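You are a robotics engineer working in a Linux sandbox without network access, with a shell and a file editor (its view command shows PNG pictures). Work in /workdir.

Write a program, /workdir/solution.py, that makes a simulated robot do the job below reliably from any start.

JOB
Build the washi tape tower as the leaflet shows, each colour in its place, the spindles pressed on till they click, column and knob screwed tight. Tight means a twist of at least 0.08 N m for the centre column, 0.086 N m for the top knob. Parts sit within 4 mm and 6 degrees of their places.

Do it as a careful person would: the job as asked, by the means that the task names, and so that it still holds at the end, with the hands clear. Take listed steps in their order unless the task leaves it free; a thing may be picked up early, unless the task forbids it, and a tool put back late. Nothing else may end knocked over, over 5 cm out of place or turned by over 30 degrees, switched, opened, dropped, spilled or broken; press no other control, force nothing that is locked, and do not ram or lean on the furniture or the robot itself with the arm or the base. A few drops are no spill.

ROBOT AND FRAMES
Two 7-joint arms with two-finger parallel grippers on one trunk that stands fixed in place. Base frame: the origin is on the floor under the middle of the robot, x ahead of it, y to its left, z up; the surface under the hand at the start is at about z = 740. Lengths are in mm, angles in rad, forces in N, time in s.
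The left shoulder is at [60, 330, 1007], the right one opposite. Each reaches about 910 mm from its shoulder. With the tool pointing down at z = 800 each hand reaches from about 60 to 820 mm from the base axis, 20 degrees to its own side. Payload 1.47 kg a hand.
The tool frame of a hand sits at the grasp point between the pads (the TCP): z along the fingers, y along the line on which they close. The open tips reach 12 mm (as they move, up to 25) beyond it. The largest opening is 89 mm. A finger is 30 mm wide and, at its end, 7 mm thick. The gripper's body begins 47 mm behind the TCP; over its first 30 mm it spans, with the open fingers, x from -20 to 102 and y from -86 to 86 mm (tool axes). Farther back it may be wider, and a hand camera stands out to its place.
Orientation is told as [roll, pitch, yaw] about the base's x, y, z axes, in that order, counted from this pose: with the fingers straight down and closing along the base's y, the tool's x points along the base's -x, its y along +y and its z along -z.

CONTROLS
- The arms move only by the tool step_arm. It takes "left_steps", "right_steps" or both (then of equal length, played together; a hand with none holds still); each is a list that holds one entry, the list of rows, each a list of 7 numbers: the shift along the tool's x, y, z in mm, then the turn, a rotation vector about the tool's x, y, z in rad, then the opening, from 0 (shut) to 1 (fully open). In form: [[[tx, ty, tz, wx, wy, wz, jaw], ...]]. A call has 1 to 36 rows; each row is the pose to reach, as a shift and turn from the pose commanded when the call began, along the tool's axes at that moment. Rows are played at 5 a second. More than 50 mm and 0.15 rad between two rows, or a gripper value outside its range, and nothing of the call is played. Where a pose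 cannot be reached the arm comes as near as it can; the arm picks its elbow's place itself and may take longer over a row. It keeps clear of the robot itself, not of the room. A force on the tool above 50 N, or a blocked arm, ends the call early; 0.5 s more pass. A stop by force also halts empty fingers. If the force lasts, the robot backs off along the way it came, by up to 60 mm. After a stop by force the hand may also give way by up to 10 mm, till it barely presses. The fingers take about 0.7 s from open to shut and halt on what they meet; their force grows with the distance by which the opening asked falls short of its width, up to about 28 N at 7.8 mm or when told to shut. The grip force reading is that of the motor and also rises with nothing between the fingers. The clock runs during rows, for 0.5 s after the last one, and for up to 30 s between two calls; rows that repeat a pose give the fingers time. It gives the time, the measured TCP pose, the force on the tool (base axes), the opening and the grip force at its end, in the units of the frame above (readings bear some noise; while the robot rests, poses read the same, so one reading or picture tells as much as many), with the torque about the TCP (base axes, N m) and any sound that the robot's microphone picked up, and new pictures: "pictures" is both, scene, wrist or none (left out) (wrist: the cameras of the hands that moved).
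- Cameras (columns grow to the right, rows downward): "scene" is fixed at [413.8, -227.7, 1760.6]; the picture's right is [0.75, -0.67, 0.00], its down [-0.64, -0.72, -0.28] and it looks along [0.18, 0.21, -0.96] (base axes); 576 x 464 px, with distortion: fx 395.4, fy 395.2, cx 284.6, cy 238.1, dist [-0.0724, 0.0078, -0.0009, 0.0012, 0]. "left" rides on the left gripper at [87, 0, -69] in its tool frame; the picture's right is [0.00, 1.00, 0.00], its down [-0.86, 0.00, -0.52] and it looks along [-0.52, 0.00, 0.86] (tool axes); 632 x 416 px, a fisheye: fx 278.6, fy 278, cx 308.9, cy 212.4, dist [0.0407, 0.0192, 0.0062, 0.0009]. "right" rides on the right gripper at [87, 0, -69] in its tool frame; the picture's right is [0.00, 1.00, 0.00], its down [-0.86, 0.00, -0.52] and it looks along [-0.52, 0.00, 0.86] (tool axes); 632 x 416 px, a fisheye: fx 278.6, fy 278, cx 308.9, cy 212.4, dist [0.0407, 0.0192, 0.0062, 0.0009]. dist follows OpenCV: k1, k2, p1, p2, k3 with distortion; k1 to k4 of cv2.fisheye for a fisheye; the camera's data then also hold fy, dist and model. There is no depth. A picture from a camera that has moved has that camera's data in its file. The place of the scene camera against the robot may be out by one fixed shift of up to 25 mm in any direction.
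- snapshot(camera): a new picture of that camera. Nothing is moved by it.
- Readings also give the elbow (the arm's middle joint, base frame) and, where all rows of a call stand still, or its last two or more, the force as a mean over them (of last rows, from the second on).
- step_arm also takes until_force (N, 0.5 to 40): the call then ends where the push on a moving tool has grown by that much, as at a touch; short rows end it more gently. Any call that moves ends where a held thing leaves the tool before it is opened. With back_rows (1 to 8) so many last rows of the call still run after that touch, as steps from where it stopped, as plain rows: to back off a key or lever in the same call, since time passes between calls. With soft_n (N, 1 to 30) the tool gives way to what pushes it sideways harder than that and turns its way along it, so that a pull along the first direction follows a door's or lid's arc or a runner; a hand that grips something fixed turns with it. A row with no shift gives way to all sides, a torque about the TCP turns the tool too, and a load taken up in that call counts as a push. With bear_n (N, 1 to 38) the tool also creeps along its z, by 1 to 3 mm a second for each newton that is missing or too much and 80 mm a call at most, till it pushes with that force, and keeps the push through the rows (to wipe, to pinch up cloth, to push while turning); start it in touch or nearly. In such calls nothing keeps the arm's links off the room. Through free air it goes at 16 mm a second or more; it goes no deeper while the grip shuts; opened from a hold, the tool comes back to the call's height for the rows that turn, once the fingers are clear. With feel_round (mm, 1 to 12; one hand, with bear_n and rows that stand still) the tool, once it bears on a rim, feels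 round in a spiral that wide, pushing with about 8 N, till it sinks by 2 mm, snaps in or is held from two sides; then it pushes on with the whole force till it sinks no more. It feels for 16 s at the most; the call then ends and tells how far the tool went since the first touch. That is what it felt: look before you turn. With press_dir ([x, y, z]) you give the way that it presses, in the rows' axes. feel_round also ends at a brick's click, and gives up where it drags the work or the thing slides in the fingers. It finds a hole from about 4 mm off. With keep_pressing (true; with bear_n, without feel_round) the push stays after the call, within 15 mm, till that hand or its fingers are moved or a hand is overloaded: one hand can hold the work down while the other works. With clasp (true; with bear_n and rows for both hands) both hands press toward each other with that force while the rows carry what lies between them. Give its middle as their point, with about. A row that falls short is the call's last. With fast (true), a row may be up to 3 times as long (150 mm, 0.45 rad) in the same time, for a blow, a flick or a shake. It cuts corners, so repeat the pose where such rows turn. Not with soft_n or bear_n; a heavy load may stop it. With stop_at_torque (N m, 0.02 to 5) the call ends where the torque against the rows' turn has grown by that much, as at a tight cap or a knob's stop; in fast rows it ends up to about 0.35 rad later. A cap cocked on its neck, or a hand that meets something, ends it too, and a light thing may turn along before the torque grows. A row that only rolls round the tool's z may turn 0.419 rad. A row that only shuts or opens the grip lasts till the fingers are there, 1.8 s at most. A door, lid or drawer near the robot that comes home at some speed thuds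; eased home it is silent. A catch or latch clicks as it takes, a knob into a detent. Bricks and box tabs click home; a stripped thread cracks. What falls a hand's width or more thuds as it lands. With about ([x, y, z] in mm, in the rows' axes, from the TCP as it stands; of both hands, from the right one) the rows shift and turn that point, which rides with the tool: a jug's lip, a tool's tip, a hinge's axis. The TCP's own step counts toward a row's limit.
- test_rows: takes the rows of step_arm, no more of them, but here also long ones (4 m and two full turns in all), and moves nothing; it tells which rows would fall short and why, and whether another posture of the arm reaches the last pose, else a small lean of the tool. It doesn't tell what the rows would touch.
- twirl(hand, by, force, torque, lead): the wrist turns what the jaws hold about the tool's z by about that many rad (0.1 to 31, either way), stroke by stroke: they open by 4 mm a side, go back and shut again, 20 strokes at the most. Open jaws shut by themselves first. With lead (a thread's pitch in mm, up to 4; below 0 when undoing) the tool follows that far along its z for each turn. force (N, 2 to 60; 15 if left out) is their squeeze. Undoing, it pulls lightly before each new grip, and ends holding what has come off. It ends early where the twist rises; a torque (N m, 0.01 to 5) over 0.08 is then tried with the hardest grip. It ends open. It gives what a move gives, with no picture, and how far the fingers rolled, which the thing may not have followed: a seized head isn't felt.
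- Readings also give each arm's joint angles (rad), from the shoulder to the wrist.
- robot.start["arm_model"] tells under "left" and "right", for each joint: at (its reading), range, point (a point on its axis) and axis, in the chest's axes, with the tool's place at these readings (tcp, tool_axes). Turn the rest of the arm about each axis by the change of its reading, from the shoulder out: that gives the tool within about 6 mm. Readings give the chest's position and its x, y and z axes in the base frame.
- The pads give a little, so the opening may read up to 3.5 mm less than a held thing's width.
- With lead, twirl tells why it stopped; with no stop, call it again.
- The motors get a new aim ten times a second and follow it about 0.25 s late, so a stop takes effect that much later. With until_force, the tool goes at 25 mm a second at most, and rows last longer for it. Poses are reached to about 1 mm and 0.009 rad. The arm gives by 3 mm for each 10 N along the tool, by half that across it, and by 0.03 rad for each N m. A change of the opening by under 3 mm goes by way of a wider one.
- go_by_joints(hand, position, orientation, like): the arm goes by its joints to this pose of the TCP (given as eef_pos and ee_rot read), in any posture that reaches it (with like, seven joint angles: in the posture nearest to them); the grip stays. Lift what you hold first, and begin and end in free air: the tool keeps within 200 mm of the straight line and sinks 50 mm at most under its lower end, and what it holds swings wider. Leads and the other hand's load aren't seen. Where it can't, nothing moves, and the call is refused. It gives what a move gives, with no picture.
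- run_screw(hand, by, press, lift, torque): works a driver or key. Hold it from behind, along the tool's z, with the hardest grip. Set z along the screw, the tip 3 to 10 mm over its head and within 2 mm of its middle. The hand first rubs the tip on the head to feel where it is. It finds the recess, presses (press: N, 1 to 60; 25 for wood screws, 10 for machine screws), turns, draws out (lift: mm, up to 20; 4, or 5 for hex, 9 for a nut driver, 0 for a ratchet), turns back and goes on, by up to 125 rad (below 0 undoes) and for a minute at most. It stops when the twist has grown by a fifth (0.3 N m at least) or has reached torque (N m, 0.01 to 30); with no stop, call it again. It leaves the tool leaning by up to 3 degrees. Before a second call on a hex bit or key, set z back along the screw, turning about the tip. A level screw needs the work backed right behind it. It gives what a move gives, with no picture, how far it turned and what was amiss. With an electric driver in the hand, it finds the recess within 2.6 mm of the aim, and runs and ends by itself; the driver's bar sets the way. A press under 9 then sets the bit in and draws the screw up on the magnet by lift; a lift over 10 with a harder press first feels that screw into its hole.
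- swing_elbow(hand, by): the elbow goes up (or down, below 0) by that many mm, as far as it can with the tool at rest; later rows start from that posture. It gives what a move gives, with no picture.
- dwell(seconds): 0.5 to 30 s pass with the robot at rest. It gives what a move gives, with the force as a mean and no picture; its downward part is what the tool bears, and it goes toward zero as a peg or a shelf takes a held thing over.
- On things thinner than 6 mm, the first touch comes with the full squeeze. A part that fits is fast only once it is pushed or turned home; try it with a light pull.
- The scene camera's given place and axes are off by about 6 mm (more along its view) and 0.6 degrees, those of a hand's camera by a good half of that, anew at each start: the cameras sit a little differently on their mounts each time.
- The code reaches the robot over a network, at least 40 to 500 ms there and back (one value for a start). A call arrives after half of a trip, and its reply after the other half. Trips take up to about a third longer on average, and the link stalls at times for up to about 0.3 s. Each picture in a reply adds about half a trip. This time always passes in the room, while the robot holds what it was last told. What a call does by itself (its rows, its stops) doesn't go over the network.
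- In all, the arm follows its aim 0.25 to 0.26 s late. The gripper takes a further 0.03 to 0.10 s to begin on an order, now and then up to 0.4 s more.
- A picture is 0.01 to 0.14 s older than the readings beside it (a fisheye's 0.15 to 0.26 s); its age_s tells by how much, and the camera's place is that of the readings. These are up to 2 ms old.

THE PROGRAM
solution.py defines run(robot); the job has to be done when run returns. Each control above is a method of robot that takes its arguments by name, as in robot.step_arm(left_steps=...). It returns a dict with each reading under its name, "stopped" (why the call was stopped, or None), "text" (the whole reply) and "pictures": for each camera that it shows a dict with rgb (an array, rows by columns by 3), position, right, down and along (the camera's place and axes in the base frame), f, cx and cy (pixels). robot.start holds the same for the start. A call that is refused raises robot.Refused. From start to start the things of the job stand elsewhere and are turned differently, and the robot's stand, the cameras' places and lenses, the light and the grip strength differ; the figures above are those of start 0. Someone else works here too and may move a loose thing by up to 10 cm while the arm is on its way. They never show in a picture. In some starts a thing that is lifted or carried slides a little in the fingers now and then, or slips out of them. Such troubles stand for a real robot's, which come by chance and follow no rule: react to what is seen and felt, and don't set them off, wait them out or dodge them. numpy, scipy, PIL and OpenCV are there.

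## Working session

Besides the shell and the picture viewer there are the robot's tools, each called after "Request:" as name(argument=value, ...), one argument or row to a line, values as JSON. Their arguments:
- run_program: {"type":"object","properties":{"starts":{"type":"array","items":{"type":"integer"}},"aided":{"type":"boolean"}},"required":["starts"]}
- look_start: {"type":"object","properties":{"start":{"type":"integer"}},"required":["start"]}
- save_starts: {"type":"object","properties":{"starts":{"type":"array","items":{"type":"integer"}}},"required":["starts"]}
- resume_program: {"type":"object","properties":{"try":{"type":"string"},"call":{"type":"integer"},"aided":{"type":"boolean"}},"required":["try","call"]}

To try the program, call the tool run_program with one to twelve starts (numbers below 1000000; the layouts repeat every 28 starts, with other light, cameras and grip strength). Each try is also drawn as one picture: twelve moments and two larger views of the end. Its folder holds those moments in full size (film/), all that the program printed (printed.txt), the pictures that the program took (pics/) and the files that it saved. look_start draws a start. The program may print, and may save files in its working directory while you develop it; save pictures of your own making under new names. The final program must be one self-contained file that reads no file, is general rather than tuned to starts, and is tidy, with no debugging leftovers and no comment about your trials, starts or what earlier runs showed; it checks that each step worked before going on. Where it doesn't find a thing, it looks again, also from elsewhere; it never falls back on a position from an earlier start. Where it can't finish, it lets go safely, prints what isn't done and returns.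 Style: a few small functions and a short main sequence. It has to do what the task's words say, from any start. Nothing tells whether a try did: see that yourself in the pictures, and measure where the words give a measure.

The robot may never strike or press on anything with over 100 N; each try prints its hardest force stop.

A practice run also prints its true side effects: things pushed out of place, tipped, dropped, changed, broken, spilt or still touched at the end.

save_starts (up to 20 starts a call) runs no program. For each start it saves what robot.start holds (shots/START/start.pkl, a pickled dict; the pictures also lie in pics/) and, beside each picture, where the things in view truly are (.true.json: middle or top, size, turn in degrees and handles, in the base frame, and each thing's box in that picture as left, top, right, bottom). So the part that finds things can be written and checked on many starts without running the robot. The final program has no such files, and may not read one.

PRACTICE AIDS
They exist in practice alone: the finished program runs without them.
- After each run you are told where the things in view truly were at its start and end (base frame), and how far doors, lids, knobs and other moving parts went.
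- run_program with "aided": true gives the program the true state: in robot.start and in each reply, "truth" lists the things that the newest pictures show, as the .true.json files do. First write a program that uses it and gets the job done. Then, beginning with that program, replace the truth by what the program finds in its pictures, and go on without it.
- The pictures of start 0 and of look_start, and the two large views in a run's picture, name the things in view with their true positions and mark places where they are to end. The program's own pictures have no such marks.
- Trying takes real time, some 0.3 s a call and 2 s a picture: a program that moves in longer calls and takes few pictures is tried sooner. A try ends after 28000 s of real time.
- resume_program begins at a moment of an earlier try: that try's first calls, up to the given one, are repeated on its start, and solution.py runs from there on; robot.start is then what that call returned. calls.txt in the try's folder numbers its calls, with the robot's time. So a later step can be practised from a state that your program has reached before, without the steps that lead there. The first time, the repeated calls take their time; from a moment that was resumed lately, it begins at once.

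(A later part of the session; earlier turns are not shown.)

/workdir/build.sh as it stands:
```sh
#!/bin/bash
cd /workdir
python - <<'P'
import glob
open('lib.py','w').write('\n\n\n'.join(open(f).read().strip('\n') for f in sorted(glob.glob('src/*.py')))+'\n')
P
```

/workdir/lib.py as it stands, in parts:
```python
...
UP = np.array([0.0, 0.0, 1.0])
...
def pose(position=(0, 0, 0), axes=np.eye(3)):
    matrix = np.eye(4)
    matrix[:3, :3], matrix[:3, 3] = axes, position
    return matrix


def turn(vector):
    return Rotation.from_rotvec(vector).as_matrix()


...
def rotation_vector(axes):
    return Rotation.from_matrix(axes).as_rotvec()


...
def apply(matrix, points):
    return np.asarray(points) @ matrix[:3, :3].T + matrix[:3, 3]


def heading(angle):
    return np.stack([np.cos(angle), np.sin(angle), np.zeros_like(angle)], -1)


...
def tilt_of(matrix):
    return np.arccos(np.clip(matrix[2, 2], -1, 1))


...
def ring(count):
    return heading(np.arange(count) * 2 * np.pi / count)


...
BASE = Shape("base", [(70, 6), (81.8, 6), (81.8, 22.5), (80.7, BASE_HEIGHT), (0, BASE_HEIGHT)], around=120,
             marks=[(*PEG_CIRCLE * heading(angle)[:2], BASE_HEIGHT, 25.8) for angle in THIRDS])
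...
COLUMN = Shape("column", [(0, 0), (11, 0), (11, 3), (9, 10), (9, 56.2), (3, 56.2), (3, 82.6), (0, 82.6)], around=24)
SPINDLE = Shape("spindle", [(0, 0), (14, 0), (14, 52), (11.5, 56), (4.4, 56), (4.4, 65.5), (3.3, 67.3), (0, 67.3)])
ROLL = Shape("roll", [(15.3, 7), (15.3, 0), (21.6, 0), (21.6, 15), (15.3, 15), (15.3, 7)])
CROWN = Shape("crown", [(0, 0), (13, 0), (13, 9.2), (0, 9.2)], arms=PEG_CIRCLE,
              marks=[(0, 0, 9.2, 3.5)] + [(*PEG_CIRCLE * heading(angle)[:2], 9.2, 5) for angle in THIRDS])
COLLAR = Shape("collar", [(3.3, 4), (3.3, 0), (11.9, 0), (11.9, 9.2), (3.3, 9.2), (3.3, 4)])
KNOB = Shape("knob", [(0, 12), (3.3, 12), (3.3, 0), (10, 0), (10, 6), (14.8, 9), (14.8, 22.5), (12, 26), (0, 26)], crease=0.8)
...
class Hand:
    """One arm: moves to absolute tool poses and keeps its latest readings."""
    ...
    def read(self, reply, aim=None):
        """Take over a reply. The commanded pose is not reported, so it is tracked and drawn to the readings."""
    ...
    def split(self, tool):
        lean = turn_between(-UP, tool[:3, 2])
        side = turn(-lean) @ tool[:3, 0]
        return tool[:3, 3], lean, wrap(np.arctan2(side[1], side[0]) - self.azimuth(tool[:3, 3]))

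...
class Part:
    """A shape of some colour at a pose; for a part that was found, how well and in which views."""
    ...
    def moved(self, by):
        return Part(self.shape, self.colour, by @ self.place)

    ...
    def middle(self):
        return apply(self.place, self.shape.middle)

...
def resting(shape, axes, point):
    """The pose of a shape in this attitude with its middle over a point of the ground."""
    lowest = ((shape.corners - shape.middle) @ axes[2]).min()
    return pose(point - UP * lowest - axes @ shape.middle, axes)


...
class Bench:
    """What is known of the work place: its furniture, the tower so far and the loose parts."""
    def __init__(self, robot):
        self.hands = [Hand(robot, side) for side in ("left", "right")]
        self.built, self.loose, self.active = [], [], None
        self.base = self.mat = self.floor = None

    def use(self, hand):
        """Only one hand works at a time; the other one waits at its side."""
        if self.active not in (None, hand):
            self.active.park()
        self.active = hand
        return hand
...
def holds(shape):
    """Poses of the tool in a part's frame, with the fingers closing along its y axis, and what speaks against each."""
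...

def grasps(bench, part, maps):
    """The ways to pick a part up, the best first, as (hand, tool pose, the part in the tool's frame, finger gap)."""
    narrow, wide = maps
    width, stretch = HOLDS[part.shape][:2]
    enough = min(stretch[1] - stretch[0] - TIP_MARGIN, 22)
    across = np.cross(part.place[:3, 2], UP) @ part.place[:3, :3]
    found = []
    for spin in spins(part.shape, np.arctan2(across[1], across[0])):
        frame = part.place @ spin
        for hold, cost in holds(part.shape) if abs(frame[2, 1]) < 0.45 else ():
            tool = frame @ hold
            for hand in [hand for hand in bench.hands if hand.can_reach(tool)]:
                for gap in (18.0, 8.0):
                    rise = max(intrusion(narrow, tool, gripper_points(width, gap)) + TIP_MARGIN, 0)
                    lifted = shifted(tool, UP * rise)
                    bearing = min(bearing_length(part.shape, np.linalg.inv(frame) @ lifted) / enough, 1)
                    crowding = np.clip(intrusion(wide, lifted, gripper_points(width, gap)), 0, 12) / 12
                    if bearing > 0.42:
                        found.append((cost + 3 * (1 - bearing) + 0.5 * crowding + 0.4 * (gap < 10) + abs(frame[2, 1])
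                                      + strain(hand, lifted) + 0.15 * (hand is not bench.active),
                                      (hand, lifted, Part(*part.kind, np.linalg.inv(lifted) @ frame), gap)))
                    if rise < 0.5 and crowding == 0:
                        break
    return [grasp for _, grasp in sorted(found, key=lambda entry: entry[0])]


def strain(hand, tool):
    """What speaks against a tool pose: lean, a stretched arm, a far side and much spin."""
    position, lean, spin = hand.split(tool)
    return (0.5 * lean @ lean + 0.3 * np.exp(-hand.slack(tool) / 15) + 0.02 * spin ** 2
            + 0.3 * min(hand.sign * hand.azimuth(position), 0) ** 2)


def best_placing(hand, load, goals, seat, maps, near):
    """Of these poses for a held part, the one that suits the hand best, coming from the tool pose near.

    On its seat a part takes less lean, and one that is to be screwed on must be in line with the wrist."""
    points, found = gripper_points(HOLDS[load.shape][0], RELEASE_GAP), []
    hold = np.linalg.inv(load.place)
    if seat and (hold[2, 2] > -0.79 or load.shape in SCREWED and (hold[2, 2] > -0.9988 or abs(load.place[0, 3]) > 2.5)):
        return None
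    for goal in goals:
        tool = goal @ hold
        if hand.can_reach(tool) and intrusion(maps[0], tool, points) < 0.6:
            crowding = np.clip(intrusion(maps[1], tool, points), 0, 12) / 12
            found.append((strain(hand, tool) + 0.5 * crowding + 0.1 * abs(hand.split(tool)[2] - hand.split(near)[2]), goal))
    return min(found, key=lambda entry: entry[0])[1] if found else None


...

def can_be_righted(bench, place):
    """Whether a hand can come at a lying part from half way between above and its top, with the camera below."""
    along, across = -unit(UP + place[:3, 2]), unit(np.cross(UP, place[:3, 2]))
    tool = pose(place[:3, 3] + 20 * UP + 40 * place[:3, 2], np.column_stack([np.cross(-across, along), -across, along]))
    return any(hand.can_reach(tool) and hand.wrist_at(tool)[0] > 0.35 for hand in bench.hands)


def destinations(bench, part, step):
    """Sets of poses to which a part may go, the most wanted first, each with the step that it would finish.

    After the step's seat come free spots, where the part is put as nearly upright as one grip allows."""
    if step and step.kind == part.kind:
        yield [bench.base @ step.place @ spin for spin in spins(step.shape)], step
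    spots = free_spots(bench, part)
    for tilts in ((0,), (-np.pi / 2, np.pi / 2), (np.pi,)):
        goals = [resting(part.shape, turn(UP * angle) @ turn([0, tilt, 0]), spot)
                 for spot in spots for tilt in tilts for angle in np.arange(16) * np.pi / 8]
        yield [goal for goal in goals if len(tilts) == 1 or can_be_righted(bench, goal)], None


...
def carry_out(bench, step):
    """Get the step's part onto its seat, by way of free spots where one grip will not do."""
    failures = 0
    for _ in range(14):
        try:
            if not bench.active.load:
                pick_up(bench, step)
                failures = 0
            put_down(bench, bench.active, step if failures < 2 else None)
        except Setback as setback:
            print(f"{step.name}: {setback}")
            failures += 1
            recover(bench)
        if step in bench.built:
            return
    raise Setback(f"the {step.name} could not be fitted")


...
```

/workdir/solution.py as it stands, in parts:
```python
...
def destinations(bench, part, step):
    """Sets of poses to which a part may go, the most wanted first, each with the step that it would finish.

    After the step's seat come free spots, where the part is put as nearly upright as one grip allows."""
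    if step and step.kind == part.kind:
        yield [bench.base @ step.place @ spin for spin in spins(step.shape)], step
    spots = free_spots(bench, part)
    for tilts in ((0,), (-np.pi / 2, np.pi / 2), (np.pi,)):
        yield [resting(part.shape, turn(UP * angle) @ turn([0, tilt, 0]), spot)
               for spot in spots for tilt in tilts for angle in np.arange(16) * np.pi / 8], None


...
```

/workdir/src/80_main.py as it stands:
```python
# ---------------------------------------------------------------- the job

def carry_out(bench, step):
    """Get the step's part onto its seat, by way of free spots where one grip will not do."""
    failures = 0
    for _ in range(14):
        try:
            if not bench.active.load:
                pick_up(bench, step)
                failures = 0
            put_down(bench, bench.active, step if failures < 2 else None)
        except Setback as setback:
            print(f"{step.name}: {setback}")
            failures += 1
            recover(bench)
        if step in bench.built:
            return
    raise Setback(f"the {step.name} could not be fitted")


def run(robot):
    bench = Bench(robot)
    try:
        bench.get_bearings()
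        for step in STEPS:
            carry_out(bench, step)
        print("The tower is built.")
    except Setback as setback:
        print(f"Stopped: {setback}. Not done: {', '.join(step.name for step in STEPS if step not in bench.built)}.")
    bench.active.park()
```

```bash
cd /workdir && python - <<'E'
s=open('src/60_plan.py').read()
i=s.index('def can_be_righted'); j=s.index('def destinations')
s=s[:i]+s[j:]
s=s.replace('''        goals = [resting(part.shape, turn(UP * angle) @ turn([0, tilt, 0]), spot)
                 for spot in spots for tilt in tilts for angle in np.arange(16) * np.pi / 8]
        yield [goal for goal in goals if len(tilts) == 1 or can_be_righted(bench, goal)], None
''','''        yield [resting(part.shape, turn(UP * angle) @ turn([0, tilt, 0]), spot)
               for spot in spots for tilt in tilts for angle in np.arange(16) * np.pi / 8], None
''')
s=s.replace("def grasps(bench, part, maps):","def grasps(bench, part, maps, among=None):")
s=s.replace("for hold, cost in holds(part.shape) if abs","for hold, cost in (among or holds(part.shape)) if abs")
s=s.replace("+ strain(hand, lifted) + 0.15 * (hand is not bench.active),","+ strain(hand, lifted) + 0.15 * (hand is not bench.active) + bench.whim(),")
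s=s.replace("def best_placing(hand, load, goals, seat, maps, near):","def best_placing(bench, hand, load, goals, seat, maps, near):")
s=s.replace('''            found.append((strain(hand, tool) + 0.5 * crowding + 0.1 * abs(hand.split(tool)[2] - hand.split(near)[2]), goal))
    return min(found, key=lambda entry: entry[0])[1] if found else None
''','''            spin = abs(hand.split(tool)[2] - hand.split(near)[2])
            found.append((strain(hand, tool) + 0.5 * crowding + 0.1 * spin + bench.whim(), goal))
    return next((goal for _, goal in sorted(found, key=lambda entry: entry[0])
                 if abs(goal[2, 2]) > 0.5 or can_be_righted(bench, Part(*load.kind, goal), maps)), None)


def can_be_righted(bench, part, maps):
    """Whether a lying part can be gripped from half way between above and its top, with some room to spare."""
    halfway = [entry for entry in holds(part.shape) if np.isclose(entry[0][2, 2], -np.sqrt(0.5))]
    return all(grasps(bench, part.moved(pose(by)), maps, halfway) for by in 8 * ring(3))
''')
s=s.replace("best_placing(hand, ","best_placing(bench, hand, ")
open('src/60_plan.py','w').write(s)
s=open('src/70_act.py').read()
s=s.replace("best_placing(hand, ","best_placing(bench, hand, ")
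open('src/70_act.py','w').write(s)
s=open('src/50_bench.py').read()
s=s.replace('''        self.base = self.mat = self.floor = None
''','''        self.base = self.mat = self.floor = None
        self.round, self.chance = 0, np.random.default_rng(0)

    def whim(self):
        """A random share in the choice of poses, so that a step that drags on is not tried the same way again."""
        return 0.1 * max(self.round - 2, 0) * self.chance.random()
''')
open('src/50_bench.py','w').write(s)
s=open('src/80_main.py').read()
s=s.replace("for _ in range(14):","for bench.round in range(14):")
open('src/80_main.py','w').write(s)
E
./build.sh
(OMP_NUM_THREADS=1 python t_plan.py 1 4 5 9 > /tmp/a.txt 2>&1 &  OMP_NUM_THREADS=1 python t_plan.py 10 21 23 > /tmp/b.txt 2>&1; wait; cat /tmp/a.txt /tmp/b.txt | grep -v "SEAT")
cat > dbg.py <<'E'


# ---- development only: logging
import pickle, time, traceback
LOG, _n = [], [0]
def _wrap_robot(robot):
    class Spy:
        start, Refused = robot.start, robot.Refused
        def __getattr__(self, name):
            def call(**kw):
                try: r = getattr(robot, name)(**kw)
                except robot.Refused as e:
                    print('   REFUSED', name, str(e)[:200]); raise
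                _n[0] += 1; Spy.last = r
                extra = [l[:150] for l in r['text'].split('\n') if not l.startswith(('left_', 'right_', 'chest', 'time_s')) and 'joints allow' not in l
                         and 'as much as was asked' not in l and 'picture' not in l and 'truth' not in l]
                if extra: print(f'   #{_n[0]} {name}', extra)
                return r
            return call
    return Spy()
def _truth(view, shape, place):
    names = {ROLL: 'roll', CROWN: 'crown', COLLAR: 'collar', COLUMN: 'column', SPINDLE: 'spindle', KNOB: 'knob', BASE: 'base'}
    m = apply(place, shape.middle); T = [t for t in view.truth if names[shape] in t['name']]
    if not T: return ''
    t = min(T, key=lambda t: np.linalg.norm(m - t['centre'])); c = np.array(t['centre'])
    if shape is CROWN: c = c - 12.5 * heading(np.radians(t['yaw'] - 90))
    return f"err{(m - c).round(1)} tilt{np.degrees(tilt_of(place)):.0f}/{t['tilt']}"
_look = Hand.look
def look(self, *a, **k):
    v = _look(self, *a, **k); v.truth = self.reply.get('truth') or []; v.n = len(LOG)
    pic = dict(v.lens); pic['rgb'] = cv2.imencode('.png', pic['rgb'])[1]
    LOG.append(dict(side=self.side, tool=self.pose, width=self.width, pic=pic, truth=v.truth, call=_n[0], mount=self.mount, white=self.white,
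                    load=self.load and (self.load.shape.name, self.load.colour, self.load.place), base=B[0].base, built=len(B[0].built),
                    loose=[(p.shape.name, p.colour, p.place) for p in B[0].loose]))
    return v
Hand.look = look
_refined, _align, RATE = refined, align, []
def align(*a, **k):
    r = _align(*a, **k); RATE.append(r[1]); return r
_still = Bench.still_there
def still(self, part, view):
    m = part.middle; r = _still(self, part, view); h = view.hand
    print(f" pick #{_n[0]} v{view.n} t{h.reply['time_s']:.0f} {part.name} {h.side[0]} {part.middle.round()} q{part.quality:.2f} d{np.linalg.norm(part.middle - m):.1f}", _truth(view, *part.piece), 'lean%.0f' % np.degrees(np.linalg.norm(h.split(h.pose)[1])), 'j', np.round(h.joints, 1)[[2, 4, 5, 6]])
    return r
Bench.still_there = still
_check = check_load
def check_load(hand, view):
    old = hand.load.place; RATE.clear()
    try: _check(hand, view)
    finally:
        d = hand.load.place @ np.linalg.inv(old)
        print(f"  load #{_n[0]} v{view.n} w{hand.width} su{RATE[0]:.2f}/{max(RATE[1:]):.2f} d{(apply(hand.load.place, hand.load.shape.middle) - apply(old, hand.load.shape.middle)).round(1)} r{np.degrees(rotation_vector(d[:3, :3])[1]):.1f}", _truth(view, hand.load.shape, hand.pose @ hand.load.place))
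check_load.__doc__ = ''
_tower = Bench.check_tower
def tower(self, view, hiders):
    old = self.base
    try: _tower(self, view, hiders)
    finally: print(f"  tower su{RATE[-1]:.2f} d{(self.base - old)[:2, 3].round(1)} r{np.degrees(rotation_vector(self.base[:3, :3] @ old[:3, :3].T)[2]):.1f}", _truth(view, BASE, self.base))
Bench.check_tower = tower
_lower = lower
def lower(hand, by, force, stride):
    try: _lower(hand, by, force, stride)
    finally:
        foot = (np.linalg.inv(B[0].base) @ hand.pose @ hand.load.place)[:3, 3]; seat = CUR[0].place[:3, 3]
        print(f"   low #{_n[0]} {(foot - seat).round(1)} {'stop' if hand.reply['stopped'] else ''} F{hand.reply[hand.side + '_force']}")
_carry, CUR, B = carry_out, [None], []
def carry_out(bench, step):
    CUR[0] = step; print('STEP', step.name, '#%d' % _n[0], 'cpu%.0f' % time.process_time()); _carry(bench, step)
_find = find_parts
def find_parts(views, kinds, *a, **k):
    r = _find(views, kinds, *a, **k); T = type('V', (), dict(truth=[t for v in views for t in v.truth]))
    print(' found', len(r), 'of', len(kinds), [f'{p.name}{p.middle[:2].round()}q{p.quality:.2f}t{np.degrees(tilt_of(p.place)):.0f}' for p in r if len(kinds) < 16 or p.quality < .35 or p.shape is KNOB]); return r
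_init = Bench.__init__
def init(self, robot): B.append(self); _init(self, robot)
Bench.__init__ = init
_cal = Bench.calibrate
def cal(self, hand, views):
    m = hand.mount
    try: _cal(self, hand, views)
    finally: print(' calib', hand.side, 'su%.2f' % RATE[-1], (np.linalg.inv(m) @ hand.mount)[:3, 3].round(1), self.base[:2, 3].round(1))
Bench.calibrate = cal
_run = run
def run(robot):
    np.set_printoptions(suppress=True, linewidth=200)
    try: _run(_wrap_robot(robot))
    except Exception: traceback.print_exc(); print(traceback.format_exc())
    pickle.dump(LOG, open('log.pkl', 'wb'))
E
cat lib.py dbg.py > solution.py; python -c "import solution"
```

```text
start 1 16 minq 0.34 maxerr [0.9 1.2]
  column       [ 779. -238.  790.] t0 r lam11 bear24.5 gap18.0 tooltilt11 spin-0.1>-0.0 slack48>328 spot [360.   0. 740.] t0 0.8s
  spindle      [ 428. -146.  754.] t90 r lam90 bear24.0 gap18.0 tooltilt15 spin-0.5>-0.5 slack347>285 spot [391.  13. 754.] t90 0.5s
  spindle      [360.   0. 754.] t90 l lam45 bear23.0 gap18.0 tooltilt45 spin-1.9>-1.6 slack299>245 spot [360.   0. 740.] t0 0.6s
start 4 16 minq 0.50 maxerr [0.9 7.1]
  knob         [809. 129. 757.] t122 l lam158 bear9.5 gap18.0 tooltilt35 spin0.3>0.4 slack83>153 spot [400.  -0. 766.] t180 0.4s
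  knob         [400.   0. 753.] t180 l lam135 bear7.0 gap18.0 tooltilt45 spin-1.5>-1.9 slack231>285 spot [388.  -5. 755.] t90 2.7s
  knob         [400.   0. 755.] t90 l lam45 bear7.5 gap18.0 tooltilt45 spin1.1>-1.2 slack138>279 spot [400.   0. 740.] t0 0.8s
start 5 16 minq 0.40 maxerr [1.3 1.6]
  spindle      [ 413. -246.  754.] t90 r lam90 bear23.5 gap18.0 tooltilt0 spin-0.4>-0.2 slack369>122 spot [591.  33. 763.] t90 0.6s
  spindle      [560.  20. 763.] t90 l lam45 bear11.5 gap18.0 tooltilt47 spin0.9>1.2 slack175>50 spot [580.  60. 749.] t0 0.7s
  spindle      [ 406. -352.  753.] t90 r lam90 bear23.5 gap18.0 tooltilt0 spin0.1>0.2 slack385>122 spot [584.  44. 763.] t90 0.5s
  spindle      [560.  20. 763.] t90 l lam45 bear22.0 gap18.0 tooltilt45 spin1.4>1.2 slack148>50 spot [580.  60. 749.] t0 0.6s
start 9 16 minq 0.47 maxerr [1.1 1.5]
  column       [ 675. -231.  790.] t0 r lam0 bear24.0 gap18.0 tooltilt0 spin0.1>-0.1 slack100>231 spot [360.  60. 740.] t0 0.9s
  knob         [ 665. -335.  753.] t180 r lam135 bear6.5 gap18.0 tooltilt45 spin-1.1>-1.2 slack170>174 spot [372.  -5. 755.] t90 1.6s
  knob         [360.   0. 755.] t90 r lam45 bear12.0 gap18.0 tooltilt45 spin1.9>1.6 slack299>207 spot [400.   0. 740.] t0 0.6s
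start 10 16 minq 0.49 maxerr [1.4 1.9]
  column       [ 567. -436.  750.] t93 r lam90 bear27.0 gap18.0 tooltilt3 spin-1.4>-1.3 slack204>248 spot [322.  56. 751.] t90 1.4s
  column       [360.  40. 751.] t90 r lam45 bear17.0 gap18.0 tooltilt45 spin1.9>1.9 slack158>301 spot [360.   0. 740.] t0 0.7s
  spindle      [ 473. -147.  754.] t91 r lam90 bear23.5 gap18.0 tooltilt1 spin-0.4>-0.4 slack285>286 spot [391.  13. 754.] t90 0.9s
  spindle      [360.   0. 754.] t90 l lam45 bear23.0 gap18.0 tooltilt45 spin-1.9>-1.6 slack299>245 spot [360.   0. 740.] t0 1.0s
start 21 16 minq 0.45 maxerr [0.9 1.1]
  column       [ 834. -211.  750.] t92 r lam112 bear21.5 gap18.0 tooltilt21 spin-0.1>-0.0 slack25>144 spot [491. 131. 760.] t90 0.6s
  column       [520. 160. 760.] t90 l lam45 bear17.0 gap18.0 tooltilt45 spin1.1>1.2 slack123>278 spot [520. 160. 749.] t0 0.9s
  spindle      [ 716. -332.  754.] t90 r lam90 bear24.0 gap18.0 tooltilt0 spin1.6>1.3 slack69>349 spot [347. -69. 754.] t90 0.7s
  spindle      [ 360. -100.  754.] t90 r lam45 bear23.0 gap18.0 tooltilt45 spin-1.8>1.2 slack343>87 spot [540. 160. 749.] t0 0.4s
start 23 16 minq 0.38 maxerr [1.  2.1]
  spindle      [ 419. -152.  754.] t90 r lam90 bear23.5 gap18.0 tooltilt0 spin-0.4>-0.4 slack333>103 spot [551. 113. 763.] t90 0.7s
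  spindle      [520. 100. 763.] t90 l lam45 bear11.5 gap18.0 tooltilt47 spin0.8>0.8 slack262>57 spot [520. 120. 749.] t0 0.7s
  knob         [ 793. -111.  755.] t79 r lam101 bear13.5 gap18.0 tooltilt22 spin-0.2>-0.4 slack44>290 spot [388.  -5. 755.] t90 0.6s
  knob         [400.   0. 755.] t90 r lam45 bear7.5 gap18.0 tooltilt45 spin-0.4>1.2 slack49>279 spot [400.   0. 740.] t0 0.7s
```

```bash
cd /workdir
./build.sh && cat lib.py dbg.py > solution.py && python -c "import solution; print('ok')"
```

```text
ok
```

Request:
run_program(
  starts=[0,1,3,9],
  aided=true,
)

```text
start 0: the program ran to its end; ended at 897 s after 346 calls; force stops 0; side effects: none; picture: runs/019_start0/film.png
truly, at the start (base frame, mm): tower base middle [632.0, -39.0, 767.0], turned -90.0 degrees; new washi roll middle [476.0, -11.0, 756.0], turned 125.0 degrees; new washi roll middle [602.0, 324.0, 747.0], turned -80.0 degrees; new washi roll middle [852.0, 208.0, 747.0], turned -13.0 degrees; new washi roll middle [767.0, 18.0, 756.0], turned -138.0 degrees; new washi roll middle [374.0, 214.0, 747.0], turned 173.0 degrees; new washi roll middle [723.0, 216.0, 756.0], turned -168.0 degrees; new washi roll middle [655.0, 230.0, 756.0], turned 111.0 degrees; new washi roll middle [519.0, 319.0, 747.0], turned 178.0 degrees; new washi roll middle [626.0, 158.0, 756.0], turned 138.0 degrees; three-armed crown middle [704.0, -211.0, 753.0], turned 31.0 degrees; brass collar middle [546.0, -278.0, 753.0], turned -79.0 degrees; centre column middle [476.0, -210.0, 790.0], turned -157.0 degrees; tape spindle middle [412.0, -152.0, 774.0], turned 66.0 degrees; tape spindle middle [482.0, -258.0, 782.0], turned 83.0 degrees; tape spindle middle [494.0, 81.0, 782.0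], turned -2.0 degrees
truly, at the end (base frame, mm): tower base middle [631.0, -39.0, 767.0], turned -90.0 degrees; new washi roll middle [656.0, 4.0, 780.0], turned 78.0 degrees; new washi roll middle [657.0, 6.0, 795.0], turned -151.0 degrees; new washi roll middle [852.0, 208.0, 747.0], turned -13.0 degrees; new washi roll middle [582.0, -38.0, 780.0], turned -153.0 degrees; new washi roll middle [582.0, -40.0, 795.0], turned 158.0 degrees; new washi roll middle [582.0, -40.0, 810.0], turned 168.0 degrees; new washi roll middle [657.0, -82.0, 780.0], turned 80.0 degrees; new washi roll middle [657.0, -83.0, 795.0], turned 147.0 degrees; new washi roll middle [658.0, -82.0, 810.0], turned 115.0 degrees; three-armed crown middle [348.0, 0.0, 744.0], turned -90.0 degrees; brass collar middle [546.0, -278.0, 753.0], turned -79.0 degrees; centre column middle [631.0, -39.0, 814.0], turned -152.0 degrees; tape spindle middle [581.0, -39.0, 806.0], turned 62.0 degrees; tape spindle middle [656.0, 5.0, 806.0], turned 104.0 degrees; tape spindle middle [656.0, -82.0, 806.0], turned -71.0 degrees
 0.2 -0.   0.9  1.9]
  load #247 v47 w26.0 su0.80/0.83 d[1.8 0.1 0. ] r-0.1 err[-0.3 -0.3  0.4] tilt0/0
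   low #249 [275.2   2.6 -62.5] stop F[-0.1, -0.3, 0.0]
 pick #252 v48 t664 crown r [381.   0. 745.] q0.60 d0.9 err[-0.4  0.2  0.6] tilt0/0 lean0 j [ 0.1 -0.   0.9  1.2]
  load #257 v49 w26.2 su0.82/0.84 d[ 1.3  0.1 -0. ] r-0.1 err[-0.3 -0.5  0.6] tilt0/0
   low #259 [295.8   3.  -62.6] stop F[-0.2, 0.5, -0.4]
 pick #262 v50 t688 crown r [360.   1. 745.] q0.60 d0.8 err[-0.1  0.1  0.6] tilt0/0 lean0 j [0.  0.  0.9 0.5]
  load #266 v51 w25.9 su0.83/0.86 d[ 0.6  0.  -0. ] r-0.1 err[ 0.4  0.2 -0.3] tilt0/0
   low #268 [295.8   3.  -62.8] stop F[-0.8, 0.4, 0.5]
 pick #271 v52 t711 crown r [360.   0. 745.] q0.58 d0.7 err[ 0.3 -0.4  0.6] tilt0/0 lean0 j [0.1 0.  0.9 0. ]
  load #276 v53 w26.0 su0.16/0.83 d[ 3.8  0.2 -0.4] r-0.3 err[0.5 0.  0.9] tilt0/0
   low #278 [276.4   4.7 -62.5] stop F[-0.7, -0.7, -0.1]
 pick #282 v54 t738 crown r [380.  -1. 745.] q0.59 d1.3 err[-0.5  0.3  0.6] tilt0/0 lean0 j [ 0.2  0.   0.9 -0.9]
  load #286 v55 w26.0 su0.84/0.87 d[ 1.3  0.2 -0. ] r-0.1 err[ 0.4 -0.3  0.3] tilt0/1
   low #288 [295.1   2.9 -62.4] stop F[0.4, 0.2, 0.7]
 pick #295 v56 t770 crown l [361.   0. 745.] q0.53 d0.7 err[-0.6 -0.4  0.6] tilt0/0 lean0 j [ 0.4 -0.   0.9 -1.8]
  load #300 v57 w25.8 su0.75/0.78 d[2.3 0.1 0. ] r-0.1 err[-0.5 -0.1  0. ] tilt0/0
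   low #302 [295.8 -16.  -62.9] stop F[0.4, 0.3, 0.8]
 pick #306 v58 t797 crown l [360.  19. 745.] q0.56 d0.5 err[-0.4  0.3  0.6] tilt0/0 lean0 j [0.  0.  0.9 0.4]
  load #310 v59 w26.1 su0.78/0.80 d[1.9 0.1 0. ] r-0.2 err[-0.4 -0.3  0.3] tilt0/0
   low #312 [296.    2.7 -63. ] stop F[-0.1, 0.4, 1.1]
 pick #316 v60 t823 crown l [360.   1. 745.] q0.49 d0.6 err[-0.8  0.4  0.6] tilt0/0 lean0 j [ 0.  -0.   0.9 -1.7]
  load #320 v61 w26.0 su0.86/0.86 d[-0.2  0.1 -0. ] r-0.1 err[-0.   0.4  0.8] tilt0/0
   low #322 [298.    4.  -62.6]  F[0.1, 0.0, 1.8]
 pick #326 v62 t849 crown l [358.  -1. 745.] q0.57 d1.7 err[0.  0.6 0.6] tilt0/0 lean0 j [0.2 0.  0.9 1. ]
  load #330 v63 w26.3 su0.76/0.78 d[2.  0.1 0. ] r-0.2 err[-0.3 -0.   0.4] tilt0/0
   low #332 [296.  -17.1 -62.7] stop F[-0.4, 0.0, -0.3]
 pick #335 v64 t871 crown l [360.  20. 745.] q0.57 d0.3 err[0.4 0.  0.6] tilt0/0 lean0 j [0.1 0.  0.9 0.4]
  load #339 v65 w25.9 su0.79/0.81 d[1.9 0.2 0. ] r-0.1 err[-0.4 -0.2 -0.4] tilt0/0
   low #341 [295.6   3.  -63. ] stop F[1.2, 0.1, 0.1]
Stopped: the yellow roll could not be fitted. Not done: yellow roll, crown, collar, knob.

start 1: the program ran to its end; ended at 1039 s after 328 calls; force stops 0; side effects: none; picture: runs/019_start1/film.png
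truly, at the start (base frame, mm): tower base middle [632.0, 11.0, 767.0], turned -90.0 degrees; new washi roll middle [829.0, 343.0, 747.0], turned -152.0 degrees; new washi roll middle [666.0, 135.0, 756.0], turned -159.0 degrees; new washi roll middle [560.0, 264.0, 756.0], turned 169.0 degrees; new washi roll middle [635.0, 361.0, 747.0], turned -12.0 degrees; new washi roll middle [399.0, -103.0, 747.0], turned 4.0 degrees; new washi roll middle [765.0, 25.0, 756.0], turned -51.0 degrees; new washi roll middle [389.0, 149.0, 747.0], turned -178.0 degrees; new washi roll middle [455.0, 34.0, 754.0], turned 164.0 degrees; new washi roll middle [454.0, 225.0, 754.0], turned 155.0 degrees; three-armed crown middle [669.0, -243.0, 753.0], turned -54.0 degrees; brass collar middle [448.0, 91.0, 744.0], turned 88.0 degrees; centre column middle [779.0, -239.0, 790.0], turned -170.0 degrees; tape spindle middle [373.0, -165.0, 774.0], turned -94.0 degrees; tape spindle middle [542.0, -335.0, 774.0], turned 136.0 degrees; tape spindle middle [428.0, -146.0, 754.0], turned 89.0 degrees
truly, at the end (base frame, mm): tower base middle [632.0, 11.0, 767.0], turned -90.0 degrees; new washi roll middle [657.0, 53.0, 780.0], turned 119.0 degrees; new washi roll middle [658.0, 53.0, 795.0], turned -160.0 degrees; new washi roll middle [658.0, 54.0, 810.0], turned -168.0 degrees; new washi roll middle [583.0, 10.0, 780.0], turned -48.0 degrees; new washi roll middle [583.0, 11.0, 795.0], turned 17.0 degrees; new washi roll middle [583.0, 11.0, 810.0], turned -66.0 degrees; new washi roll middle [658.0, -33.0, 780.0], turned -178.0 degrees; new washi roll middle [658.0, -33.0, 795.0], turned 151.0 degrees; new washi roll middle [658.0, -33.0, 810.0], turned 176.0 degrees; three-armed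 crown middle [620.0, 11.0, 833.0], turned -90.0 degrees; centre column middle [632.0, 11.0, 814.0], turned -138.0 degrees; tape spindle middle [657.0, -32.0, 806.0], turned -140.0 degrees; tape spindle middle [582.0, 11.0, 806.0], turned 150.0 degrees; tape spindle middle [657.0, 54.0, 806.0], turned 179.0 degrees; top knob middle [632.0, 11.0, 859.0], turned -15.0 degrees
 [363. -39. 747.] q0.60 d2.8 err[0.6 0.1 0.5] tilt0/0 lean1 j [ 0.1 -0.   0.9  0.3]
  load #242 v54 w42.7 su0.70/0.80 d[-0.9  0.  -0. ] r0.0 err[-0.7 -0.   0.2] tilt0/0
  tower su0.58 d[0.2 0. ] r-0.0 err[ 0.2  0.  -6.1] tilt0/0
   low #245 [-0.1  0.  16.4]  F[-0.7, -0.1, -0.2]
   low #246 [-0.5  0.2 -0.6]  F[-1.1, 0.3, 2.5]
STEP blue roll #248 cpu62
 pick #249 v55 t724 blue roll l [765.  25. 756.] q0.56 d0.5 err[-0.3  0.3  0.5] tilt0/0 lean22 j [-0.2  0.1  0.8  0.1]
  load #253 v56 w43.1 su0.77/0.78 d[-0.5  0.  -0. ] r-0.1 err[-0.5  0.7 -0.8] tilt0/1
  tower su0.65 d[0.5 0.7] r-0.1 err[ 0.7  0.7 -6.1] tilt0/0
   low #259 [-0.  -0.2 16.4]  F[-0.1, -0.8, 0.2]
   low #260 [-0.2  0.2 -0.9]  F[-0.2, -0.1, 2.1]
STEP yellow roll #262 cpu63
 pick #263 v57 t755 yellow roll l [560. 264. 756.] q0.66 d0.3 err[-0.1  0.2  0.5] tilt0/0 lean0 j [-0.2  0.1  0.9 -0.1]
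  load #268 v58 w43.6 su0.60/0.70 d[-1.7  0.  -0.3] r-0.9 err[-1.  -0.  -0.1] tilt1/0
  tower su0.62 d[-0.5 -0.6] r0.1 err[ 0.2  0.1 -6.1] tilt0/0
   low #271 [-0.2  0.1 16.1]  F[-0.7, 1.0, -0.1]
   low #272 [-0.1  0.9 -0.5]  F[-0.3, -0.3, 1.0]
STEP crown #274 cpu64
 pick #278 v59 t790 crown r [ 679. -236.  754.] q0.61 d1.0 err[-0.6 -0.7  0.6] tilt0/0 lean0 j [-0.2  0.1  1.1 -0.6]
  load #283 v60 w26.0 su0.86/0.87 d[ 2.6 -0.   0. ] r-0.1 err[-0.6 -0.4  0.2] tilt0/0
  tower su0.51 d[-0.3 -0.3] r0.0 err[-0.1 -0.1 -6.1] tilt0/0
   low #289 [ 0.3 -0.3 20. ]  F[0.1, -0.6, -0.2]
   low #294 [-0.1 -0.   4.8]  F[0.2, -0.6, -0.5]
   low #295 [-0.7 -0.2  0. ]  F[0.1, -0.8, 0.9]
STEP collar #297 cpu65
 pick #298 v61 t827 collar r [448.  91. 745.] q0.73 d0.2 err[0.  0.1 0.6] tilt0/0 lean0 j [ 0.2 -0.1  1.   0.7]
  load #302 v62 w23.4 su0.85/0.85 d[-0.4 -0.  -0. ] r-0.0 err[-0.5  0.3 -0.2] tilt0/0
  tower su0.60 d[0.9 0. ] r-0.1 err[ 0.7 -0.1 -6.1] tilt0/0
   low #306 [ 0.1 -0.  10.9]  F[-0.7, 0.0, 0.3]
   low #307 [ 0.2 -0.2 -0.8] stop F[0.2, -0.6, -0.4]
STEP knob #309 cpu67
 pick #310 v63 t855 knob r [480. -92. 761.] q0.53 d0.4  lean2 j [ 0.1 -0.   0.9  0.7]
  load #314 v64 w29.1 su0.53/0.66 d[-1.5  0.  -0.4] r-1.4 
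  tower su0.56 d[-0.3 -0.1] r-0.1 err[ 0.4 -0.2 -6.1] tilt0/0
   low #320 [-0.   0.   5.7] stop F[0.3, -0.1, 0.2]
   low #321 [1.4 0.1 3.6] stop F[-0.3, 0.4, 0.2]
   #322 twirl ['fingers rolled: 17.977', 'strokes: 7']
   #323 twirl ['fingers rolled: 15.708', 'strokes: 6']
   #324 twirl ['fingers rolled: 4.084', 'strokes: 4', 'stopped: the twist at the wrist rose to the torque asked for']
The tower is built.

start 3: the program ran to its end; ended at 1135 s after 334 calls; force stops 0; side effects: none; picture: runs/019_start3/film.png
truly, at the start (base frame, mm): tower base middle [632.0, 11.0, 767.0], turned -90.0 degrees; new washi roll middle [344.0, 115.0, 747.0], turned 160.0 degrees; new washi roll middle [594.0, 135.0, 756.0], turned -75.0 degrees; new washi roll middle [505.0, 93.0, 756.0], turned 164.0 degrees; new washi roll middle [706.0, 319.0, 753.0], turned 14.0 degrees; new washi roll middle [526.0, 210.0, 756.0], turned -96.0 degrees; new washi roll middle [609.0, 370.0, 747.0], turned -121.0 degrees; new washi roll middle [570.0, -122.0, 756.0], turned -25.0 degrees; new washi roll middle [715.0, 176.0, 756.0], turned -129.0 degrees; new washi roll middle [491.0, 300.0, 756.0], turned 61.0 degrees; three-armed crown middle [725.0, -239.0, 753.0], turned -147.0 degrees; brass collar middle [669.0, -114.0, 753.0], turned -7.0 degrees; centre column middle [601.0, -200.0, 790.0], turned -118.0 degrees; tape spindle middle [522.0, -349.0, 774.0], turned -33.0 degrees; tape spindle middle [478.0, -37.0, 782.0], turned 91.0 degrees; tape spindle middle [422.0, -90.0, 774.0], turned 62.0 degrees
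truly, at the end (base frame, mm): tower base middle [631.0, 11.0, 767.0], turned -90.0 degrees; new washi roll middle [657.0, 53.0, 780.0], turned 128.0 degrees; new washi roll middle [656.0, 54.0, 795.0], turned -84.0 degrees; new washi roll middle [657.0, 56.0, 810.0], turned -150.0 degrees; new washi roll middle [582.0, 11.0, 780.0], turned -27.0 degrees; new washi roll middle [583.0, 11.0, 795.0], turned -110.0 degrees; new washi roll middle [583.0, 12.0, 810.0], turned -151.0 degrees; new washi roll middle [655.0, -33.0, 780.0], turned -63.0 degrees; new washi roll middle [656.0, -32.0, 795.0], turned -143.0 degrees; new washi roll middle [657.0, -31.0, 810.0], turned 42.0 degrees; three-armed crown middle [619.0, 11.0, 833.0], turned -90.0 degrees; brass collar middle [631.0, 11.0, 842.0], turned 9.0 degrees; centre column middle [631.0, 11.0, 814.0], turned -104.0 degrees; tape spindle middle [657.0, 55.0, 806.0], turned -119.0 degrees; tape spindle middle [656.0, -32.0, 806.0], turned 44.0 degrees; tape spindle middle [581.0, 11.0, 806.0], turned 94.0 degrees
 -0.3  0.5] tilt0/0 lean0 j [-0.2  0.1  1.  -0.1]
  load #243 v56 w43.3 su0.60/0.71 d[-1.7  0.1  0.9] r-1.4 err[-1.3  1.  -0.5] tilt2/0
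  tower su0.68 d[ 0.  -0.2] r-0.2 err[ 0.1  0.3 -6. ] tilt0/0
   low #249 [ 0.6 -0.4 17.7]  F[-0.1, 0.3, 1.3]
   low #250 [-0.4 -0.5 -0.8]  F[-1.2, 0.3, 3.2]
STEP yellow roll #252 cpu102
 pick #253 v57 t797 yellow roll l [505.  93. 756.] q0.60 d0.3 err[0.  0.  0.5] tilt0/0 lean0 j [ 0.1 -0.   0.9 -0.1]
  load #258 v58 w42.3 su0.53/0.56 d[-0.7  0.  -0. ] r-0.0 err[-0.8 -0.4  0. ] tilt0/1
  tower su0.59 d[ 0.3 -0.1] r-0.0 err[ 0.4  0.2 -6. ] tilt0/0
   low #261 [-0.5 -0.3 16.7]  F[-0.5, 0.2, 0.6]
   low #262 [ 0.  -1.5 -0.5]  F[-1.1, 0.2, 2.5]
STEP crown #264 cpu104
 pick #269 v59 t836 crown r [ 732. -250.  754.] q0.62 d0.6 err[ 0.2 -0.1  0.7] tilt0/0 lean0 j [ 0.1 -0.1  1.2 -1. ]
  load #273 v60 w25.8 su0.81/0.86 d[ 0.6  0.1 -0. ] r-0.1 err[ 0.7 -0.2 -0.3] tilt0/0
  tower su0.56 d[ 0.6 -0. ] r0.1 err[-0.   0.2 -6. ] tilt0/0
   low #279 [-0.7  0.3 19.9]  F[-1.4, -0.1, -0.6]
   low #284 [0.5 0.3 4.6]  F[1.0, 0.2, -0.4]
   low #285 [ 0.5  0.1 -0.4]  F[0.5, 0.2, 0.3]
STEP collar #287 cpu105
 pick #289 v61 t876 collar r [ 669. -114.  754.] q0.57 d0.4 err[ 0.2 -0.   0.6] tilt0/0 lean0 j [-0.   0.   1.2 -0.7]
  load #293 v62 w23.5 su0.85/0.86 d[-0.4  0.1 -0. ] r-0.0 err[ 0.1 -0.6 -0.2] tilt0/0
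  tower su0.71 d[-0.5  0.3] r-0.2 err[-0.5  0.5 -6. ] tilt0/0
   low #299 [-1.  -0.8 17. ] stop F[0.0, -0.6, -0.7]
   low #303 [ 0.2  1.5 12. ]  F[0.7, 2.0, 0.1]
   low #304 [ 0.1  1.5 -0.7]  F[-0.4, -0.1, 3.1]
STEP knob #306 cpu106
 pick #308 v63 t915 knob r [ 623. -383.  752.] q0.42 d0.4  lean16 j [-0.3  0.1  0.6 -0. ]
  load #312 v64 w29.3 su0.52/0.68 d[-0.5  0.2 -0.1] r-16.4 
  tower su0.67 d[-0.3 -0. ] r-0.1 err[-0.8  0.4 -6. ] tilt0/0
knob: the knob has shifted in the fingers
  load #314 v65 w29.3 su0.68/0.68 d[-0.1  0.  -0. ] r-0.0 
   low #316 [ 231.6   11.3 -108.3] stop F[-0.4, -0.7, 0.3]
 pick #319 v66 t948 knob r [400.   2. 753.] q0.50 d2.3  lean0 j [ 0.1 -0.   0.9  0.1]
  load #323 v67 w29.8 su0.63/0.73 d[0.  0.1 0. ] r-0.0 
  tower su0.70 d[ 0.2 -0. ] r0.0 err[-0.6  0.4 -6. ] tilt0/0
   low #326 [-0.2 -0.   4.9] stop F[0.9, -0.1, -0.6]
   low #327 [-0.2 -0.   4.9] stop F[1.2, 0.5, 1.1]
   #328 twirl ['fingers rolled: 18.675', 'strokes: 7']
   #329 twirl ['fingers rolled: 15.708', 'strokes: 6']
   #330 twirl ['fingers rolled: 3.63', 'strokes: 4', 'stopped: the twist at the wrist rose to the torque asked for']
The tower is built.

start 9: the program ran to its end; ended at 1029 s after 350 calls; force stops 0; side effects: none; picture: runs/019_start9/film.png
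truly, at the start (base frame, mm): tower base middle [682.0, 11.0, 767.0], turned -90.0 degrees; new washi roll middle [739.0, 364.0, 747.0], turned -117.0 degrees; new washi roll middle [887.0, 322.0, 747.0], turned 124.0 degrees; new washi roll middle [471.0, -15.0, 747.0], turned 170.0 degrees; new washi roll middle [597.0, 371.0, 747.0], turned -37.0 degrees; new washi roll middle [485.0, 204.0, 747.0], turned -133.0 degrees; new washi roll middle [567.0, 260.0, 756.0], turned 167.0 degrees; new washi roll middle [638.0, 179.0, 756.0], turned -27.0 degrees; new washi roll middle [500.0, 76.0, 753.0], turned -7.0 degrees; new washi roll middle [707.0, 194.0, 756.0], turned 84.0 degrees; three-armed crown middle [779.0, -218.0, 753.0], turned 77.0 degrees; brass collar middle [632.0, -368.0, 744.0], turned -160.0 degrees; centre column middle [674.0, -231.0, 790.0], turned -79.0 degrees; tape spindle middle [437.0, -133.0, 774.0], turned -105.0 degrees; tape spindle middle [744.0, -103.0, 782.0], turned -27.0 degrees; tape spindle middle [520.0, -242.0, 782.0], turned 142.0 degrees
truly, at the end (base frame, mm): tower base middle [682.0, 12.0, 767.0], turned -90.0 degrees; new washi roll middle [707.0, 56.0, 780.0], turned -106.0 degrees; new washi roll middle [707.0, 56.0, 795.0], turned 48.0 degrees; new washi roll middle [708.0, 56.0, 810.0], turned -163.0 degrees; new washi roll middle [632.0, 11.0, 780.0], turned -74.0 degrees; new washi roll middle [633.0, 11.0, 795.0], turned -152.0 degrees; new washi roll middle [631.0, 11.0, 810.0], turned 141.0 degrees; new washi roll middle [706.0, -32.0, 780.0], turned -48.0 degrees; new washi roll middle [706.0, -32.0, 795.0], turned -129.0 degrees; new washi roll middle [708.0, -33.0, 810.0], turned 72.0 degrees;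 three-armed crown middle [688.0, 0.0, 833.0], turned 30.0 degrees; brass collar middle [681.0, 11.0, 842.0], turned -127.0 degrees; centre column middle [682.0, 12.0, 814.0], turned -16.0 degrees; tape spindle middle [632.0, 12.0, 806.0], turned -105.0 degrees; tape spindle middle [707.0, -32.0, 806.0], turned -78.0 degrees; tape spindle middle [707.0, 55.0, 806.0], turned 170.0 degrees
[-0.3 -0.2  0.5] tilt0/0 lean0 j [ 0.1 -0.   1.   0.5]
  load #242 v41 w43.6 su0.66/0.67 d[-0.4  0.1 -0. ] r-0.0 err[ 0.1 -0.3  0.4] tilt0/0
  tower su0.66 d[ 0.2 -0. ] r0.0 err[-0.2 -0.3 -6. ] tilt0/0
   low #245 [ 0.2 -0.4 17.3]  F[-0.5, 0.6, -0.1]
   low #246 [-0.7 -0.6 -0.6]  F[-0.3, 0.1, 1.5]
STEP crown #248 cpu54
 pick #253 v42 t656 crown r [ 767. -214.  754.] q0.55 d0.4 err[0.4 0.7 0.7] tilt0/0 lean0 j [ 0.1 -0.1  1.4 -0.7]
 found 2 of 2 ['knob[ 665. -336.]q0.59t178', 'crown[ 769. -210.]q0.45t0']
crown: the fingers did not get hold of the crown
 pick #264 v46 t684 crown r [ 769. -210.  754.] q0.58 d0.1 err[-0.3 -0.4  0.6] tilt0/0 lean0 j [-0.   0.   1.4 -0.7]
  load #269 v47 w26.0 su0.91/0.92 d[ 0.1  0.  -0. ] r0.0 err[-0.6 -0.2  0.1] tilt0/0
  tower su0.56 d[-0.4  0. ] r-0.0 err[-0.5 -0.2 -6. ] tilt0/0
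   low #275 [ 0.2 -0.8 19.3]  F[0.8, 0.6, 0.9]
   low #280 [0.5 0.8 4.6]  F[-0.3, 0.3, -0.3]
   low #281 [ 0.1  0.9 -0.4]  F[-0.7, 0.8, 1.9]
STEP collar #283 cpu59
 pick #285 v48 t720 collar r [ 632. -368.  745.] q0.77 d0.1 err[-0.3  0.2  0.6] tilt0/0 lean0 j [-0.2  0.1  1.  -0.4]
  load #289 v49 w23.6 su0.83/0.87 d[-0.1  0.  -0. ] r-0.0 err[0.  0.3 0.8] tilt0/1
  tower su0.61 d[ 0.3 -0. ] r-0.1 err[-0.2 -0.3 -6. ] tilt0/0
   low #294 [ 0.7  0.8 11.1]  F[-0.1, 0.2, -0.4]
   low #295 [ 0.6  0.6 -0.4]  F[-0.7, 0.0, 2.3]
STEP knob #297 cpu61
 pick #299 v50 t750 knob r [ 665. -336.  753.] q0.00 d0.1  lean46 j [-0.4 -0.5  1.4  2. ]
 found 1 of 1 ['knob[ 580. -316.]q0.59t179']
knob: the knob is not where it was
 pick #309 v54 t774 knob r [ 580. -316.  752.] q0.48 d0.4  lean46 j [-0.1 -0.8  1.3  2.2]
  load #313 v55 w29.1 su0.84/0.87 d[ 0.   0.1 -0. ] r-0.0 
   low #315 [312.1  20.5 -92.4] stop F[-1.0, 0.8, -0.4]
 pick #320 v56 t808 knob r [362.  -1. 753.] q0.48 d2.4  lean47 j [ 0.6 -1.   1.2 -0.4]
  load #326 v57 w30.1 su0.87/0.96 d[-0.8  0.  -0. ] r0.1 
   low #328 [ 282.    12.2 -109.3] stop F[-0.1, -1.1, 0.3]
 pick #335 v58 t845 knob l [400.  -0. 753.] q0.47 d0.5  lean0 j [ 0.1 -0.   0.9 -0.4]
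  load #339 v59 w29.9 su0.66/0.73 d[0.4 0.  0. ] r-0.1 
  tower su0.58 d[ 0.1 -0.9] r0.2 err[-0.2 -1.2 -6. ] tilt0/0
   low #342 [ 0.3 -0.6  4.9] stop F[0.4, 0.6, 0.4]
   low #343 [ 0.2 -0.6  4.9] stop F[0.2, 0.3, -0.9]
   #344 twirl ['fingers rolled: 17.977', 'strokes: 7']
   #345 twirl ['fingers rolled: 15.708', 'strokes: 6']
   #346 twirl ['fingers rolled: 4.102', 'strokes: 4', 'stopped: the twist at the wrist rose to the torque asked for']
The tower is built.
```

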